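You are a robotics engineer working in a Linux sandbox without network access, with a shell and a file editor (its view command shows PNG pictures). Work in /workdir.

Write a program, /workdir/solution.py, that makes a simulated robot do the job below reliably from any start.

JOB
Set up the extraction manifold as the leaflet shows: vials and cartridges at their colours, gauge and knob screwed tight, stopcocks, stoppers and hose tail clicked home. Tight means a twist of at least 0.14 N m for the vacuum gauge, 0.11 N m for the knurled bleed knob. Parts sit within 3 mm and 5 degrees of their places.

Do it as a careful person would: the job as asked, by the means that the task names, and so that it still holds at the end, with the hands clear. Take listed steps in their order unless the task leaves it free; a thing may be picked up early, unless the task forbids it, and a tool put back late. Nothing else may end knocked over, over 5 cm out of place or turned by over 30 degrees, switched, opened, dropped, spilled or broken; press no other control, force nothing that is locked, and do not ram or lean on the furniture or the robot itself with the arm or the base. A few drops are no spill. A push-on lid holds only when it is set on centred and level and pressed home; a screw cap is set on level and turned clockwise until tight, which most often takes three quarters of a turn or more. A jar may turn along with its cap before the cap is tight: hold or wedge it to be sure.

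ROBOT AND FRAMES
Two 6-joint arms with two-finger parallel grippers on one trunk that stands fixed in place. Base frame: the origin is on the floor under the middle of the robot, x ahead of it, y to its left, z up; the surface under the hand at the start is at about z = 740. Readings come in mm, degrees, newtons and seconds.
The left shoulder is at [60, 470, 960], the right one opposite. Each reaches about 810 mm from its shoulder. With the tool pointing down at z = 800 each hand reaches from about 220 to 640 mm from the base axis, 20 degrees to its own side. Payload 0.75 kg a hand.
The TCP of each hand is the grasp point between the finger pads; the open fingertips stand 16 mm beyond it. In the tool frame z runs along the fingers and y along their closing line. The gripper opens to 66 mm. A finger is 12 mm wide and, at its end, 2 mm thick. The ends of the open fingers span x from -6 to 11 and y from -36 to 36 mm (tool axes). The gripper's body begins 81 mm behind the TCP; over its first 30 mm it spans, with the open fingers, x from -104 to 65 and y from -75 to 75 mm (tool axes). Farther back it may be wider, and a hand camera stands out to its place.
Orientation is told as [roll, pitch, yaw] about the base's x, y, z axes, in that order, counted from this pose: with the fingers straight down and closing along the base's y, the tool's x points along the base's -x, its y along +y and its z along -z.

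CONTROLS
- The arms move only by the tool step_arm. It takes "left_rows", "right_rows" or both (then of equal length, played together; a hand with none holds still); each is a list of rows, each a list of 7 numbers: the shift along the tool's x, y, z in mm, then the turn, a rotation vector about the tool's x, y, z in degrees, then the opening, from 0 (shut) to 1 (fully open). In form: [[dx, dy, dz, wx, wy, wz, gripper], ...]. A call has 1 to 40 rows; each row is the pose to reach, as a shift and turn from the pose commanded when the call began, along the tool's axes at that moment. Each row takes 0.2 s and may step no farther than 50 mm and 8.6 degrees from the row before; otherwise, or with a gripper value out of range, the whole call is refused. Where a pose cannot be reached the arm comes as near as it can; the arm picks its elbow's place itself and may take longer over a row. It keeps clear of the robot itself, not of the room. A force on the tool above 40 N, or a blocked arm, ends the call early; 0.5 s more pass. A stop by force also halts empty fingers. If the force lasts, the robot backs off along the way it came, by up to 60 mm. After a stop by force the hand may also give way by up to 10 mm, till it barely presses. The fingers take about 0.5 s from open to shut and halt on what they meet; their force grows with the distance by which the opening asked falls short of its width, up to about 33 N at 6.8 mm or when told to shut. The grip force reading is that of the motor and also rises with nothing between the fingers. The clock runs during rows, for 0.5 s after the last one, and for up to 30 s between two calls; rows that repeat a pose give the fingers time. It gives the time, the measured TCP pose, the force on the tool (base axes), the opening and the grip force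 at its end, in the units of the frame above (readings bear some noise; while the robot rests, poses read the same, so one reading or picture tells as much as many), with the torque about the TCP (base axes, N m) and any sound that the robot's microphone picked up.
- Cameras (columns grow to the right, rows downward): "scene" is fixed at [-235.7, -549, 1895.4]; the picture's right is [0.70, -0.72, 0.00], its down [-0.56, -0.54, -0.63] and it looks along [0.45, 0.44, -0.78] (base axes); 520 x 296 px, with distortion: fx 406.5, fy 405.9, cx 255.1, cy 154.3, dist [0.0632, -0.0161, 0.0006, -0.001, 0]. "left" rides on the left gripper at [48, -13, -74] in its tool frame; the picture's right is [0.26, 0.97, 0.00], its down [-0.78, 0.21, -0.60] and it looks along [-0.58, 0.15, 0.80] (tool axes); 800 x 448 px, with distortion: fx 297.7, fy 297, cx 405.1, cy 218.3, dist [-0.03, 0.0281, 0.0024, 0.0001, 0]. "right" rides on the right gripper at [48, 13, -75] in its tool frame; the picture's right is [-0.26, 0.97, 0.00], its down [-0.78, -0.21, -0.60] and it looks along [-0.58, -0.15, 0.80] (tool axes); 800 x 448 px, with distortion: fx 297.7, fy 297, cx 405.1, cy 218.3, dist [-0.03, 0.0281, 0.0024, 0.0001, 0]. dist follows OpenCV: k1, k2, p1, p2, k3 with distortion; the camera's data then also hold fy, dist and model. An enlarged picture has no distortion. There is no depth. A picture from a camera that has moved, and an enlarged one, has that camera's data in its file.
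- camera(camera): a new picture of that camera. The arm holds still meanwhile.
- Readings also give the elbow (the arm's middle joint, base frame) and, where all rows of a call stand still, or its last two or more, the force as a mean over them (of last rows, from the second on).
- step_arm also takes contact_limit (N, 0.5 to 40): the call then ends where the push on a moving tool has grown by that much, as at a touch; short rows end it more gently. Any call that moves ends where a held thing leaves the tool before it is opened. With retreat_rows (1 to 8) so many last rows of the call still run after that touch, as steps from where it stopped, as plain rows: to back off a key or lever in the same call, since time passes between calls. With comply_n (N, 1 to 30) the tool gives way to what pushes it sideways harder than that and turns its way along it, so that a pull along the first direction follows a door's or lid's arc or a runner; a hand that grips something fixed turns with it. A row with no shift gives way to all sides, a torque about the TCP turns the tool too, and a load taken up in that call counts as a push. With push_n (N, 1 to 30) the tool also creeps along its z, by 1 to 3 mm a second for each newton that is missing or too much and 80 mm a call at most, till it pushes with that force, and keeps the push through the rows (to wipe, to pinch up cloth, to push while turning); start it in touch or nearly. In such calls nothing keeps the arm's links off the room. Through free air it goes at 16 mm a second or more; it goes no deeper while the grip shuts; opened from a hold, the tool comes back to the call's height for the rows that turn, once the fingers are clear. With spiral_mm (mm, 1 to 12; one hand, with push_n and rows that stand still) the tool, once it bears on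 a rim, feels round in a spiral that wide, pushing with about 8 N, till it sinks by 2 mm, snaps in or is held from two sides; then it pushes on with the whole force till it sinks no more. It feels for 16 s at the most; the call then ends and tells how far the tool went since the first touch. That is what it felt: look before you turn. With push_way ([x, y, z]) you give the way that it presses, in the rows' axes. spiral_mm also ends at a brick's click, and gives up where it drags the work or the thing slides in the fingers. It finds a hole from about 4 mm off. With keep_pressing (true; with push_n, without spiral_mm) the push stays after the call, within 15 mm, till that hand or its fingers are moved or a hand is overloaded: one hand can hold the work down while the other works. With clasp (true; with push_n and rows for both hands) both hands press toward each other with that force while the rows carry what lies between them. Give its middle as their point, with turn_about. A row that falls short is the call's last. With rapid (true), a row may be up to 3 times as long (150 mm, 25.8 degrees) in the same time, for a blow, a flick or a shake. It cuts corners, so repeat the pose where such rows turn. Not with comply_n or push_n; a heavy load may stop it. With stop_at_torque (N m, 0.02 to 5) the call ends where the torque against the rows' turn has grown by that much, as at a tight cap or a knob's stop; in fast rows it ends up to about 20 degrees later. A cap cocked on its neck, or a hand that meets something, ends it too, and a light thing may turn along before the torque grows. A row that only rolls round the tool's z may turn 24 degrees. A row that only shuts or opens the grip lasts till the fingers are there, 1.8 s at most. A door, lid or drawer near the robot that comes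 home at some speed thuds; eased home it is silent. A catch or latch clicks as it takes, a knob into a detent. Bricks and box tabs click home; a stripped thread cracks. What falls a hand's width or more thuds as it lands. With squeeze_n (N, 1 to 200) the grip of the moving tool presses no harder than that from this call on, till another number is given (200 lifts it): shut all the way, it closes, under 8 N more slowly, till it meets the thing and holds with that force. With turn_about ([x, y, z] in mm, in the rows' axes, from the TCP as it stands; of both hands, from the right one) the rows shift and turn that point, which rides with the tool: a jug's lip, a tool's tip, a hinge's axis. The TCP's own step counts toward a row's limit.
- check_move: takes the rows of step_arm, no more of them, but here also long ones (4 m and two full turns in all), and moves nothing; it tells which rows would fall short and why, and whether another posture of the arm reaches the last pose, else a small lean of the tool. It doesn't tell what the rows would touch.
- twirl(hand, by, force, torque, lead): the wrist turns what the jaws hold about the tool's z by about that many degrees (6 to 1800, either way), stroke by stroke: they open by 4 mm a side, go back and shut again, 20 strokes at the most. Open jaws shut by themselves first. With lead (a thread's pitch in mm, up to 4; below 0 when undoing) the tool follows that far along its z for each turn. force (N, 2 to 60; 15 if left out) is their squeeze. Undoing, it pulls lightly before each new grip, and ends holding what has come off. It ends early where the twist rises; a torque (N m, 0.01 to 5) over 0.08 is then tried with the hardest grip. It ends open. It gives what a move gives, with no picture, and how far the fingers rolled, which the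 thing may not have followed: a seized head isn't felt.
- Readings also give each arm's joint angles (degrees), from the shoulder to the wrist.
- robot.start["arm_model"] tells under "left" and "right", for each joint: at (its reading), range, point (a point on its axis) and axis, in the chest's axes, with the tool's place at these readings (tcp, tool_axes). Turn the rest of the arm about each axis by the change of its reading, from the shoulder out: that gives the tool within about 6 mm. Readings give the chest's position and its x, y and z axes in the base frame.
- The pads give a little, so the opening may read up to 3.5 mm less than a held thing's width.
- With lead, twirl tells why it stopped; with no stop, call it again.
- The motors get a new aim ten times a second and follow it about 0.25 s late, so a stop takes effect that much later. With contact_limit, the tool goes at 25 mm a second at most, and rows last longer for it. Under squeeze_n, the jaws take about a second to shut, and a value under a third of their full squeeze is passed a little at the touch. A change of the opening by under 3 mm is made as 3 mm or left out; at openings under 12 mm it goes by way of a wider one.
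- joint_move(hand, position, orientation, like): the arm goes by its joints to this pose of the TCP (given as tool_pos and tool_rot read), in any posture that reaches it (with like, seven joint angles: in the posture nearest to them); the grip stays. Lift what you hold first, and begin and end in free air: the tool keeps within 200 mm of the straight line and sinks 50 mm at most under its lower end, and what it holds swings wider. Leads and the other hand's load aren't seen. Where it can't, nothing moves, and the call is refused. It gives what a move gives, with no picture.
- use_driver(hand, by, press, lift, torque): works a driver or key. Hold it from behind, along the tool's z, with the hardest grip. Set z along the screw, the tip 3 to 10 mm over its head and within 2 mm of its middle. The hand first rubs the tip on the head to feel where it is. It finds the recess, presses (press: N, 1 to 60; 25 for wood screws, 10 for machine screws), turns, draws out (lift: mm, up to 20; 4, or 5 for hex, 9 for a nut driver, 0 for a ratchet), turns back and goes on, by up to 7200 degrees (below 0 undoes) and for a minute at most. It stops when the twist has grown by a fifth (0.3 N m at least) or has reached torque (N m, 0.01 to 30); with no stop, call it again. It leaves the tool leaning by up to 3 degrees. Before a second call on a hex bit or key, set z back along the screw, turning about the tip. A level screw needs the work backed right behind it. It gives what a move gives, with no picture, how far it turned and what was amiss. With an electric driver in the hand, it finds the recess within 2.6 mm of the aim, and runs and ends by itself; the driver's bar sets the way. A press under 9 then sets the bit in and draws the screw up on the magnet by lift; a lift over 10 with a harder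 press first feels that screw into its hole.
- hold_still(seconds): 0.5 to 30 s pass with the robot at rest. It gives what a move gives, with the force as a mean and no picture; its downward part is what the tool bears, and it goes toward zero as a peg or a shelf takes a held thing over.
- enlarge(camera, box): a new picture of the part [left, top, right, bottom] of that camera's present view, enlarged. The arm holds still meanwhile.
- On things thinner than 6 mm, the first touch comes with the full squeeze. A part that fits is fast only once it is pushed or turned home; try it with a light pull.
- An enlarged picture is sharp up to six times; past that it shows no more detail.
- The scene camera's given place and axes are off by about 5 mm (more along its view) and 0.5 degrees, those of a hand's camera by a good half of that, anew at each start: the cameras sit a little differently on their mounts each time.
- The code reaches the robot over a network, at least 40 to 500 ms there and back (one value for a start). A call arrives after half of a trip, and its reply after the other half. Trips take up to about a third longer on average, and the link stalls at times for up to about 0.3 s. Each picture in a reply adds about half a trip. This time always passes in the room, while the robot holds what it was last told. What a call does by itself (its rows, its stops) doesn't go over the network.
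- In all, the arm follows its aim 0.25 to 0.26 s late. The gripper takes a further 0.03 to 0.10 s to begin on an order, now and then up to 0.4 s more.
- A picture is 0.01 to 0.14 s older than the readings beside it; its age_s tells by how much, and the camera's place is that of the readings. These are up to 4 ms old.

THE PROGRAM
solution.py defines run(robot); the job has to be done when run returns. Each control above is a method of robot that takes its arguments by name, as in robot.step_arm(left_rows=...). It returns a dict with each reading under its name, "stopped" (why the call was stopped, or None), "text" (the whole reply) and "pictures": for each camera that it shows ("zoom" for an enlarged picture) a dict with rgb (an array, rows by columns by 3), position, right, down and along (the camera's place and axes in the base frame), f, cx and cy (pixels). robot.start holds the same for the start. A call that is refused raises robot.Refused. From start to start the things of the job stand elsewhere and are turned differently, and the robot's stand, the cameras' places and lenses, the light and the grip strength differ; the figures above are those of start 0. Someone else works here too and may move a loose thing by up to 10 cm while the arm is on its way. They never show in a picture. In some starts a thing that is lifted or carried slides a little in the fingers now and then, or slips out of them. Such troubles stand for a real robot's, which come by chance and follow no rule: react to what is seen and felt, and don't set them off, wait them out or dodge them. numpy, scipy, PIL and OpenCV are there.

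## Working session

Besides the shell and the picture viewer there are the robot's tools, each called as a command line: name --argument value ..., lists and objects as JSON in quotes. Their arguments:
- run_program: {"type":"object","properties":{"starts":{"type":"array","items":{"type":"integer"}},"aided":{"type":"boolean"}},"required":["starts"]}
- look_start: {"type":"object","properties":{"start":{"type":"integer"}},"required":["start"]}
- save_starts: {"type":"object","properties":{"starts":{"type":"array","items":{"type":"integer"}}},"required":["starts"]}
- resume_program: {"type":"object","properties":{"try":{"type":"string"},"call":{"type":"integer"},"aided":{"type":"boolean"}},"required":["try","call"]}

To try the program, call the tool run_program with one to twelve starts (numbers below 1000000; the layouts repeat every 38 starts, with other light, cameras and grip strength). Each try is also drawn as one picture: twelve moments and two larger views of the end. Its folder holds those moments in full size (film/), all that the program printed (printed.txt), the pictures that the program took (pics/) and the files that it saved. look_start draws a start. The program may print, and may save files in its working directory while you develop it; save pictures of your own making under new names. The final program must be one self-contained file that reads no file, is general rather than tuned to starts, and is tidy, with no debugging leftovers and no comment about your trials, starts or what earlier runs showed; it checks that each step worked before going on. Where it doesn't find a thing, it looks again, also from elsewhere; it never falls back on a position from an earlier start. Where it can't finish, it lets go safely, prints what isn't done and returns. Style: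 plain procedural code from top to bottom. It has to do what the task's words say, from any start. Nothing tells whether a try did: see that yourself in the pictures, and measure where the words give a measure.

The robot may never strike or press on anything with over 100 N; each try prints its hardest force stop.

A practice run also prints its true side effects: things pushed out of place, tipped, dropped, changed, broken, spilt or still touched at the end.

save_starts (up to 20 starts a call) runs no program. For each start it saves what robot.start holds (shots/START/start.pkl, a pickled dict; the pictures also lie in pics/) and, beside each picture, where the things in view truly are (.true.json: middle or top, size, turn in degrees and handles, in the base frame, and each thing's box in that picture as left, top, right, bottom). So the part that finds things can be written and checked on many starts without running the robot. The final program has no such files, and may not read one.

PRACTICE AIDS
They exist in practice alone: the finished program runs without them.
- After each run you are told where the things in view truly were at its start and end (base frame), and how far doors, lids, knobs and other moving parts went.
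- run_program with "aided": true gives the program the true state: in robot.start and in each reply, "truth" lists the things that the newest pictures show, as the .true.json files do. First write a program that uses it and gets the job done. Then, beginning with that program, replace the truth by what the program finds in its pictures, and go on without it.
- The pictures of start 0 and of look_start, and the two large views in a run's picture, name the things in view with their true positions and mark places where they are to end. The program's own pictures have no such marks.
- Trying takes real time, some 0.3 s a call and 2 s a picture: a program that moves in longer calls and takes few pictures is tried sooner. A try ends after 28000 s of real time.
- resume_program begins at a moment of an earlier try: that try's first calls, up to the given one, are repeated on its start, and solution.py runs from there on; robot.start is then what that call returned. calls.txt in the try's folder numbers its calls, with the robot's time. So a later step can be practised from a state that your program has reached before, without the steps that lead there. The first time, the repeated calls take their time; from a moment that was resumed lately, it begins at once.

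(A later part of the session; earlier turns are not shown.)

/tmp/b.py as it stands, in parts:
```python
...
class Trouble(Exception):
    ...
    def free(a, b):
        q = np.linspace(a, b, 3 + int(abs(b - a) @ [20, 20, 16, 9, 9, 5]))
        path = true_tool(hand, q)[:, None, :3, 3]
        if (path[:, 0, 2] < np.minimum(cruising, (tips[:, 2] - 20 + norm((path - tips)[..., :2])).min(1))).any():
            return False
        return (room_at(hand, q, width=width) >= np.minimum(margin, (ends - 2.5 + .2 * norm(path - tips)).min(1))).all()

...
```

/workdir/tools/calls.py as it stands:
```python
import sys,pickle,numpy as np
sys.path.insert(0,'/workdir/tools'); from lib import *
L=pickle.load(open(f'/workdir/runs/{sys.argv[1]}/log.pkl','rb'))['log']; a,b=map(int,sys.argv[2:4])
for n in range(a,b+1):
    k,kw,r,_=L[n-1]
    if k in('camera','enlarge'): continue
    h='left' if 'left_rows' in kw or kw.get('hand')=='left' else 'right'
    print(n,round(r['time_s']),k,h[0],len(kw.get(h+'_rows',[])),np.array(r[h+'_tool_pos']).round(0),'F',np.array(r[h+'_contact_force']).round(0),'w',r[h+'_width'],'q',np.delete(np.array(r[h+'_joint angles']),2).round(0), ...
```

```bash
cd /workdir; grep -n "slide\|slid\|wall" runs/030_start36/notes.txt | cut -c1-200; grep "stroke\|resist\|refit\|!!\|plate" runs/034_start36/notes.txt | cut -c1-175 | awk 'NR<14 || NR%9==0 || /!!/' | head -70
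```

```text
49:242 slide 1.89 0.00 0 None
31   refit knob 0.77 0.77 141 [0.81 0.32 1.16] [-0.16 -0.68  1.61] [ -0.03   0.    -1.   765.4 ]
59   refit knob 0.93 0.93 136 [0.11 0.58 0.03] [0.61 0.03 0.6 ] [ -1.     0.01  -0.   771.06]
74   refit knob 0.94 0.94 146 [ 0.77 -0.72  0.55] [-0.63  0.98  0.11] [ -1.     0.     0.   770.64]
96   plate chamber 0.74 [238] [-1.04 -0.09  0.68 -0.34  0.02 -0.11] sd [0.2  0.25 0.21 0.07]
122   refit knob 0.83 0.83 152 [0.55 0.3  0.46] [-0.14 -0.27 -2.35] [  0.     0.     1.   787.77]
122 stroke knob left 9.73 60.00 0 0
134   refit knob 0.86 0.86 127 [ 1.96 -0.05  0.21] [ 0.06 -0.2  -0.77] [  0.     0.     1.   787.98]
144   stroke 0.00 short 0.47 [0.2, 0.27, 0.14] [3.6, -3.4, -1.3] [0.57 0.33 0.23] 40.00 0.10
151   stroke 0.00 short 0.19 [0.04, 0.23, 0.07] [-0.3, -0.1, 0.7] [-0.48  0.02  0.75] 24.50 33.40
151   resistance -0.07 0
159   stroke 60.00 short -0.11 [0.02, -0.01, 0.07] [-0.2, -0.2, 2.4] [-0.31 -1.08  0.75] 24.50 33.10
159   resistance -0.07 0
163   refit knob 0.89 0.89 163 [-0.08  0.19  0.07] [ 0.11  0.77 -1.29] [ -0.01   0.     1.   787.43]
186   stroke 240.00 short 0.20 [-0.01, 0.03, 0.08] [-1.0, 0.6, 1.3] [-0.36 -0.74  0.17] 24.50 32.60
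217   refit knob 0.80 0.80 160 [ 0.06 -0.09  0.17] [-0.35 -0.15 -0.9 ] [  0.    -0.01   1.   786.28]
249   resistance -0.12 0
283   resistance -0.12 0
318   resistance -0.11 0
354   stroke 1380.00 short -0.10 [-0.09, -0.01, 0.09] [-3.9, 2.3, -0.3] [ 0.1  -2.03  0.63] 24.50 32.60
388   stroke 1620.00 short -0.06 [-0.22, -0.23, 0.04] [-9.6, 6.6, -0.3] [ 0.92 -3.17  4.05] 24.80 32.90
422   stroke 1860.00 short -0.28 [-0.17, -0.36, 0.02] [-8.5, 5.3, 1.1] [ 0.73 -4.04  3.87] 24.50 32.70
453   refit knob 0.83 0.83 163 [-2.75  0.05  0.  ] [1.23 0.46 1.42] [ -0.01   0.02   1.   780.48]
484   stroke 2260.00 short 1.01 [0.08, 0.06, 0.27] [-2.2, 0.5, -0.2] [ 0.48 -1.71  1.5 ] 24.50 32.70
511   stroke 2380.00 short 0.62 [0.23, 0.18, 0.26] [-0.3, -0.5, 1.7] [ 0.81 -2.36  3.  ] 24.50 32.80
538   stroke 2500.00 short 0.60 [0.09, 0.09, 0.28] [-1.4, -0.6, 0.4] [ 0.99 -2.93  1.49] 24.50 33.60
564   stroke 2620.00 short 0.50 [0.31, 0.14, 0.2] [1.8, -4.1, 2.2] [ 1.54 -4.24  6.09] 24.50 33.10
591   stroke 2740.00 short 0.62 [0.21, 0.06, 0.24] [-1.1, -1.4, -0.7] [ 1.01 -3.28  2.39] 24.50 33.10
618   stroke 2860.00 short 0.69 [-0.15, -0.33, 0.19] [-9.9, 5.7, 0.4] [ 1.59 -4.27  4.49] 24.50 33.10
645   stroke 2980.00 short 0.48 [-0.08, -0.31, 0.16] [-9.7, 5.4, 0.4] [ 2.05 -4.86  5.29] 24.50 33.30
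673   stroke 3100.00 short 0.31 [-0.08, -0.21, 0.19] [-8.1, 4.2, -0.4] [ 1.87 -4.65  5.1 ] 24.50 33.30
686 !! the knob does not get tight
715   stroke 2160.00 short 0.09 [-0.16, -0.04, 0.02] [6.4, -5.4, -5.1] [ 4.55 -3.72  8.54] 39.50 0.10
729 !! the fingers missed the knob
735 !! the left arm was stopped on its way: out of reach
752 stroke knob left 12.57 45.00 0 0
789   refit knob 0.78 0.78 166 [-0.33  0.23  0.16] [1.1  0.86 1.01] [ -0.01   0.02   1.   780.01]
816   refit knob 0.87 0.87 164 [-0.14  0.02  0.3 ] [ 0.28 -0.12 -1.41] [  0.     0.     1.   780.16]
842   refit knob 0.79 0.79 163 [ 0.03 -0.07  0.21] [ 0.55  0.8  -2.89] [ -0.01   0.01   1.   780.06]
870   refit knob 0.81 0.81 164 [0.04 0.12 0.31] [ 0.35 -0.01  0.98] [  0.     0.01   1.   780.16]
896   refit knob 0.77 0.77 166 [-0.09  0.05  0.07] [ 0.95  0.9  -0.13] [ -0.02   0.02   1.   779.92]
923   refit knob 0.87 0.87 166 [0.12 0.26 0.28] [ 0.78 -0.25 -3.03] [  0.     0.01   1.   780.13]
950   refit knob 0.80 0.80 164 [ 0.11 -0.28  0.11] [ 0.34  0.7  -0.94] [ -0.01   0.01   1.   779.97]
977   refit knob 0.78 0.78 164 [0.16 0.06 0.33] [ 0.38 -0.5   0.2 ] [  0.01   0.01   1.   780.18]
985 !! the knob does not get tight
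1021   resistance 0.44 1
```

```bash
cd /workdir; cat > tools/t_screw.py <<'E'
import sys,glob,re,numpy as np
np.set_printoptions(precision=2,suppress=True,linewidth=200)
for pat in sys.argv[1:]:
  for f in sorted(glob.glob(f'/workdir/runs/{pat}*/notes.txt')):
    cur=None; outs=[]
    for l in open(f):
        w=l.split()
        if len(w)>3 and w[1]=='stroke' and w[2] in('knob','gauge'): cur=dict(kind=w[2],hand=w[3],angle=w[5],tilt=w[6],r=[],t=[],off=[]); outs.append(cur)
        elif cur and len(w)>3 and w[1]=='stroke':
            cur['t'].append(float(w[2])); cur['off'].append(np.array(re.findall(r'\[(.*?)\]',l)[2].split(),float))
        elif cur and len(w)>2 and w[1]=='resistance': cur['r'].append(float(w[2]))
    for c in outs:
        r=np.array(c['r']); t=np.array(c['t'][1:len(r)+1]); L=2160 if c['kind']=='knob' else 1080
        if not len(r): continue
        end=t+float(c['angle']); free=r[end<L-60]
        print(f.split('/')[3][:11].ljust(11),c['kind'][:4],c['hand'][0],c['angle'][:-3].rjust(3),c['tilt'].rjust(3),'free %.2f±%.2f'%((np.median(free),free.std()) if len(free) else (9,9)),'then',r[end>=L-60][:8],len(r[end>=L-60]),'off',np.abs(c['off']).max(0).round(1))
E
python tools/t_screw.py 029 030 034
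```

```text
029_start18 knob l  90 -10 free 0.04±0.06 then [0.24 0.16 0.21 0.08 0.23 0.05 0.09 0.27] 9 off [4.  1.7 2. ]
029_start18 gaug l 285   0 free 0.05±0.05 then [0.31 0.33] 2 off [0.7 0.8 0.8]
029_start19 gaug l 285   0 free 0.03±0.04 then [0.21 0.2  0.2  0.26 0.22] 5 off [9.3 2.5 2. ]
029_start19 knob l  75 -10 free 0.04±0.04 then [0.04 0.13 0.3  0.22] 4 off [2.9 3.7 3.8]
029_start22 knob l  60  10 free 0.04±0.05 then [0.04 0.23 0.42 0.43] 4 off [1.  2.  1.2]
029_start22 gaug l 285   0 free -0.01±0.02 then [0.27 0.23] 2 off [1.1 1.  1.5]
029_start23 gaug l 285   0 free 0.06±0.03 then [0.34 0.23] 2 off [6.1 1.8 1.5]
029_start23 knob l  60   0 free -0.07±0.04 then [-0.02  0.06  0.16  0.18  0.18  0.31] 6 off [2.4 1.8 0.9]
029_start24 gaug r 120  10 free 0.03±0.02 then [0.29 0.32 0.35] 3 off [2.  1.  2.6]
029_start24 knob r  75  20 free 0.02±0.03 then [0.03 0.3  0.28] 3 off [1.8 1.5 2.2]
029_start25 knob l  75 -10 free 0.01±0.02 then [-0.03  0.16  0.25  0.18  0.13  0.12  0.19  0.22] 8 off [2.1 2.5 2.8]
029_start25 gaug l 285   0 free 0.06±0.04 then [0.43 0.32] 2 off [3.4 1.5 2.1]
029_start30 gaug l 285   0 free 0.07±0.01 then [0.15 0.39 0.34] 3 off [3.9 1.  3.1]
029_start30 knob l  75 -10 free 0.09±0.05 then [0.09 0.25 0.29] 3 off [4.9 1.6 2.9]
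029_start40 gaug r 285   0 free 0.04±0.01 then [-0.01  0.12  0.23  0.2   0.14  0.53  0.49] 7 off [4.6 9.8 2.5]
029_start40 knob r 105  30 free 0.11±0.05 then [0.09 0.39 0.39] 3 off [3.  0.6 2.7]
030_start27 knob l 105  20 free 0.01±0.04 then [0.05 0.37 0.35] 3 off [2.8 1.8 1.4]
030_start27 gaug l 285   0 free 0.08±0.05 then [0.24 0.39] 2 off [6.  1.4 1.8]
030_start28 knob l  75  10 free 0.05±0.04 then [-0.01  0.28  0.24] 3 off [1.2 1.7 2. ]
030_start28 gaug l 285   0 free 0.14±0.03 then [0.28 0.32] 2 off [1.6 0.8 1. ]
030_start29 gaug l 150  10 free -0.06±0.02 then [-0.09  0.15  0.19  0.27  0.27] 5 off [1.9 3.  2.3]
030_start29 knob l  75 -10 free 0.06±0.04 then [0.06 0.21 0.38] 3 off [3.8 1.2 2. ]
030_start31 gaug l 285   0 free 0.09±0.00 then [0.41 0.38] 2 off [3.6 1.6 3.6]
030_start31 knob r  90  20 free 0.00±0.02 then [0.14 0.36 0.42] 3 off [2.  1.5 4.6]
030_start32 gaug l 285   0 free 0.02±0.02 then [0.12 0.28 0.19 0.39 0.37] 5 off [5.3 0.7 2.1]
030_start32 knob l 105 -20 free 0.07±0.05 then [-0.07  0.36  0.41] 3 off [2.9 1.1 3.3]
030_start33 knob l 105  20 free 0.01±0.03 then [0.   0.2  0.24] 3 off [2.7 2.3 1.9]
030_start33 gaug l 285   0 free 0.05±0.03 then [0.37 0.35] 2 off [1.4 1.4 1.4]
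030_start34 gaug r 285   0 free 0.03±0.02 then [0.41 0.39] 2 off [4.  6.7 1.6]
030_start34 knob r  90  20 free -0.01±0.02 then [0.14 0.17 0.2  0.21] 4 off [1.2 1.3 2.2]
030_start35 knob l  90 -20 free 0.03±0.03 then [0.19 0.23] 2 off [3.1 1.1 1.9]
030_start35 gaug l 285   0 free -0.07±0.02 then [0.31 0.22] 2 off [1.7 1.6 1.8]
030_start36 gaug l 285   0 free 0.03±0.02 then [0.41 0.13 0.33 0.34] 4 off [8.7 3.7 2.6]
030_start62 gaug r 285   0 free 0.06±0.00 then [0.28 0.42] 2 off [2.8 4.5 1.8]
030_start62 knob l  75 -10 free 0.14±0.07 then [0.2  0.08 0.6  0.44] 4 off [5.4 1.3 6.1]
030_start64 gaug l 285   0 free 0.08±0.03 then [0.38 0.4 ] 2 off [4.2 1.  3. ]
030_start64 knob l 105 -20 free 0.05±0.04 then [0.17 0.41 0.41] 3 off [3.2 1.3 2.7]
034_start36 knob l  60   0 free -0.08±0.04 then [-0.06  0.07  0.14  0.11  0.13  0.08  0.12  0.12] 27 off [2.5 5.7 7. ]
034_start36 knob l  90 -10 free 9.00±9.00 then [0.46] 1 off [4.6 8.4 8.5]
034_start36 knob l  45   0 free 9.00±9.00 then [-0.12 -0.25 -0.23 -0.32 -0.23 -0.3  -0.28 -0.23] 24 off [2.2 4.2 7.9]
034_start36 knob l  90 -10 free 9.00±9.00 then [0.44 0.31] 2 off [1.8 3.1 3.8]
```

```bash
cd /workdir; python tools/calls.py 034_start36 1 609 | awk '($2>=140 && $2<=160) || ($2>=380 && $2<=400) || ($2>=640 && $2<=660)|| ($2>=800 && $2<=815)' | cut -c1-130; grep "refit knob" runs/034_start36/notes.txt | awk '$1>130 && $1<700' | cut -c1-60 | tr '\n' ';'
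```

```text
72 140 step_arm l 5 [486. 110. 816.] F [ 9. -7. -0.] w 40.0 q [40. 50. 57. -1. 72. 40.] 
73 144 step_arm l 13 [486. 111. 815.] F [ 4. -3. -1.] w 40.0 q [ 40.  50.  57.  -0.  72. -19.] 
74 146 step_arm l 12 [485. 111. 814.] F [-8.  7. -2.] w 40.0 q [40. 50. 57. -1. 72. 40.] 
75 148 step_arm l 1 [485. 110. 815.] F [-7.  4.  1.] w 24.5 q [40. 50. 57. -0. 72. 40.] 
76 151 step_arm l 13 [485. 110. 816.] F [-0. -0.  1.] w 24.5 q [ 40.  50.  57.  -0.  72. -19.] 
77 152 step_arm l 1 [486. 111. 816.] F [-2.  1.  2.] w 39.5 q [ 40.  50.  57.  -1.  72. -20.] 
78 155 step_arm l 12 [486. 111. 816.] F [-10.   9.  -2.] w 39.5 q [40. 50. 57. -0. 72. 40.] 
79 156 step_arm l 1 [486. 110. 816.] F [-5.  3.  1.] w 24.5 q [40. 50. 57. -0. 72. 40.] 
80 159 step_arm l 13 [485. 109. 815.] F [-0. -0.  2.] w 24.5 q [ 40.  50.  57.  -0.  72. -20.] 
81 160 step_arm l 1 [486. 110. 815.] F [0. 2. 1.] w 39.5 q [ 40.  50.  57.  -0.  72. -20.] 
199 380 step_arm l 1 [488. 111. 812.] F [ 2. -1.  1.] w 39.5 q [ 40.  50.  58.  -1.  70. -19.] 
200 383 step_arm l 12 [486. 110. 813.] F [-3.  4. -1.] w 39.5 q [40. 50. 58. -1. 71. 40.] 
201 384 step_arm l 1 [486. 110. 813.] F [-1.  1. -0.] w 24.8 q [40. 50. 58. -1. 71. 40.] 
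202 388 step_arm l 13 [484. 108. 813.] F [-10.   7.  -0.] w 24.8 q [ 41.  50.  58.  -0.  71. -19.] 
203 389 step_arm l 1 [484. 107. 813.] F [-2.  0.  0.] w 39.8 q [ 41.  50.  58.  -0.  71. -19.] 
204 392 step_arm l 12 [486. 110. 812.] F [-5.  5. -0.] w 39.8 q [40. 50. 58. -1. 71. 40.] 
205 393 step_arm l 1 [486. 110. 812.] F [-3.  1. -0.] w 24.5 q [40. 50. 58. -0. 71. 40.] 
206 396 step_arm l 13 [484. 107. 812.] F [-2. -0.  0.] w 24.5 q [ 41.  50.  58.  -0.  71. -19.] 
207 398 step_arm l 1 [485. 108. 812.] F [-2. -0.  0.] w 39.5 q [ 41.  50.  58.  -0.  71. -19.] 
208 400 step_arm l 12 [485. 110. 811.] F [ 1. -0. -1.] w 39.5 q [40. 50. 58. -0. 71. 40.] 
360 640 step_arm l 10 [478. 108. 813.] F [-2.  2.  2.] w 39.5 q [41. 49. 60. -1. 70. 22.] 
362 641 step_arm l 4 [477. 108. 813.] F [-0. -0.  1.] w 39.5 q [41. 49. 60. -0. 69. 22.] 
363 642 step_arm l 1 [477. 108. 813.] F [-2.  2.  0.] w 24.5 q [41. 49. 60. -1. 69. 22.] 
364 645 step_arm l 11 [475. 105. 813.] F [-10.   5.   0.] w 24.5 q [ 41.  49.  60.  -0.  69. -18.] 
365 646 step_arm l 1 [474. 104. 813.] F [-0. -0. -0.] w 39.5 q [ 41.  49.  60.   0.  69. -18.] 
366 649 step_arm l 10 [478. 108. 813.] F [-2.  2.  1.] w 39.5 q [41. 49. 60. -1. 69. 21.] 
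368 650 step_arm l 4 [477. 108. 813.] F [-3.  3.  1.] w 39.5 q [41. 49. 60. -1. 70. 21.] 
369 652 step_arm l 1 [477. 108. 813.] F [ 1. -0.  2.] w 24.5 q [41. 49. 60. -0. 70. 21.] 
370 654 step_arm l 11 [475. 104. 813.] F [-8.  4. -1.] w 24.5 q [ 41.  49.  60.  -0.  69. -18.] 
371 656 step_arm l 1 [475. 104. 813.] F [-2.  0. -0.] w 39.5 q [ 41.  49.  60.   0.  69. -18.] 
372 658 step_arm l 10 [478. 108. 813.] F [-12.  11.  -1.] w 39.5 q [41. 49. 60. -0. 69. 22.] 
374 660 step_arm l 4 [477. 107. 814.] F [-0.  1.  2.] w 39.5 q [41. 49. 60. -0. 70. 22.] 
452 800 step_arm l 4 [473. 108. 816.] F [ 5. -7.  2.] w 39.5 q [41. 48. 63. -0. 68. 22.] 
453 800 step_arm l 1 [473. 108. 815.] F [ 8. -7.  4.] w 24.5 q [41. 48. 63. -0. 68. 22.] 
454 803 step_arm l 11 [470. 107. 813.] F [-10.   7.   1.] w 24.5 q [ 42.  48.  63.  -0.  68. -18.] 
455 804 step_arm l 1 [471. 107. 813.] F [ 7. -7.  0.] w 39.5 q [ 42.  48.  63.  -1.  68. -18.] 
456 807 step_arm l 10 [471. 110. 805.] F [ 1. -0. -4.] w 39.5 q [41. 49. 62. -0. 68. 22.] 
458 808 step_arm l 4 [472. 107. 815.] F [ 8. -7.  2.] w 39.5 q [42. 48. 63. -0. 68. 22.] 
459 809 step_arm l 1 [472. 108. 815.] F [-2.  2.  0.] w 24.5 q [42. 48. 63. -1. 68. 22.] 
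460 812 step_arm l 11 [471. 106. 813.] F [-1. -1. -0.] w 24.5 q [ 42.  48.  62.  -0.  68. -18.] 
461 813 step_arm l 1 [471. 106. 812.] F [ 13. -12.   1.] w 39.5 q [ 42.  48.  62.  -0.  68. -18.] 
134   refit knob 0.86 0.86 127 [ 1.96 -0.05  0.21] [ 0.06 -0;163   refit knob 0.89 0.89 163 [-0.08  0.19  0.07] [ 0.11  0;190   refit knob 0.83 0.83 160 [-0.02  0.3   0.23] [ 0.42 -0;217   refit knob 0.80 0.80 160 [ 0.06 -0.09  0.17] [-0.35 -0;243   refit knob 0.82 0.82 157 [-0.2   0.46  0.29] [ 0.62 -0;269   refit knob 0.81 0.81 165 [-0.16 -0.23  0.28] [-0.04 -0;296   refit knob 0.81 0.81 164 [ 0.01 -0.22  0.38] [ 0.16 -0;322   refit knob 0.86 0.86 159 [-0.18  0.16  0.13] [-0.08 -0;348   refit knob 0.78 0.78 158 [-1.35 -0.16 -0.1 ] [0.18 0.8;374   refit knob 0.83 0.83 161 [-0.33 -0.28  0.09] [-0.03  0;400   refit knob 0.85 0.85 159 [ 0.02  0.17 -0.08] [ 0.29  0;427   refit knob 0.82 0.82 162 [-0.46  0.04  0.05] [0.4  0.2;453   refit knob 0.83 0.83 163 [-2.75  0.05  0.  ] [1.23 0.4;470   refit knob 0.78 0.78 163 [-2.91 -0.25 -0.09] [ 0.63  0;479   refit knob 0.75 0.75 161 [-0.98 -0.21  0.12] [-0.55 -0;488   refit knob 0.86 0.86 158 [-0.34  0.03 -0.08] [ 0.43  0;497   refit knob 0.79 0.79 161 [ 0.21 -0.18 -0.15] [0.71 0.5;506   refit knob 0.85 0.85 160 [-0.14 -0.03 -0.1 ] [0.23 0.6;514   refit knob 0.78 0.78 158 [ 0.36  0.01 -0.18] [ 0.1  -0;523   refit knob 0.82 0.82 166 [-2.17 -0.75 -0.12] [ 0.15 -0;532   refit knob 0.81 0.81 161 [-0.48  0.12 -0.16] [ 0.23  0;541   refit knob 0.80 0.80 161 [-0.12  0.01 -0.05] [0.81 0.9;550   refit knob 0.80 0.80 161 [-0.07  0.12 -0.12] [0.58 0.7;559   refit knob 0.83 0.83 161 [ 0.05 -0.18 -0.01] [-0.38 -1;568   refit knob 0.75 0.75 165 [-0.35 -0.07 -0.04] [0.91 1. ;577   refit knob 0.79 0.79 161 [ 0.07  0.01 -0.09] [0.73 0.5;586   refit knob 0.81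 0.81 160 [ 0.01 -0.29 -0.14] [-0.27 -1;595   refit knob 0.84 0.84 160 [-0.18  0.3  -0.05] [ 0.31 -1;604   refit knob 0.82 0.82 157 [ 0.14 -0.6  -0.06] [-0.71 -0;612   refit knob 0.87 0.87 161 [-0.29  0.56  0.18] [-0.08 -1;622   refit knob 0.85 0.85 161 [ 0.26 -0.18 -0.14] [-0.25 -1;631   refit knob 0.82 0.82 160 [-0.01 -0.02 -0.04] [ 0.19 -1;640   refit knob 0.79 0.79 160 [-0.24  0.04 -0.08] [-0.38 -0;649   refit knob 0.83 0.83 160 [ 0.4  -0.14  0.08] [-0.56 -1;658   refit knob 0.85 0.85 160 [0.04 0.16 0.02] [-0.04 -1.13;668   refit knob 0.85 0.85 161 [-0.41 -0.17  0.1 ] [-0.45 -0;677   refit knob 0.80 0.80 160 [ 0.11  0.08 -0.01] [-0.4  -1;
```

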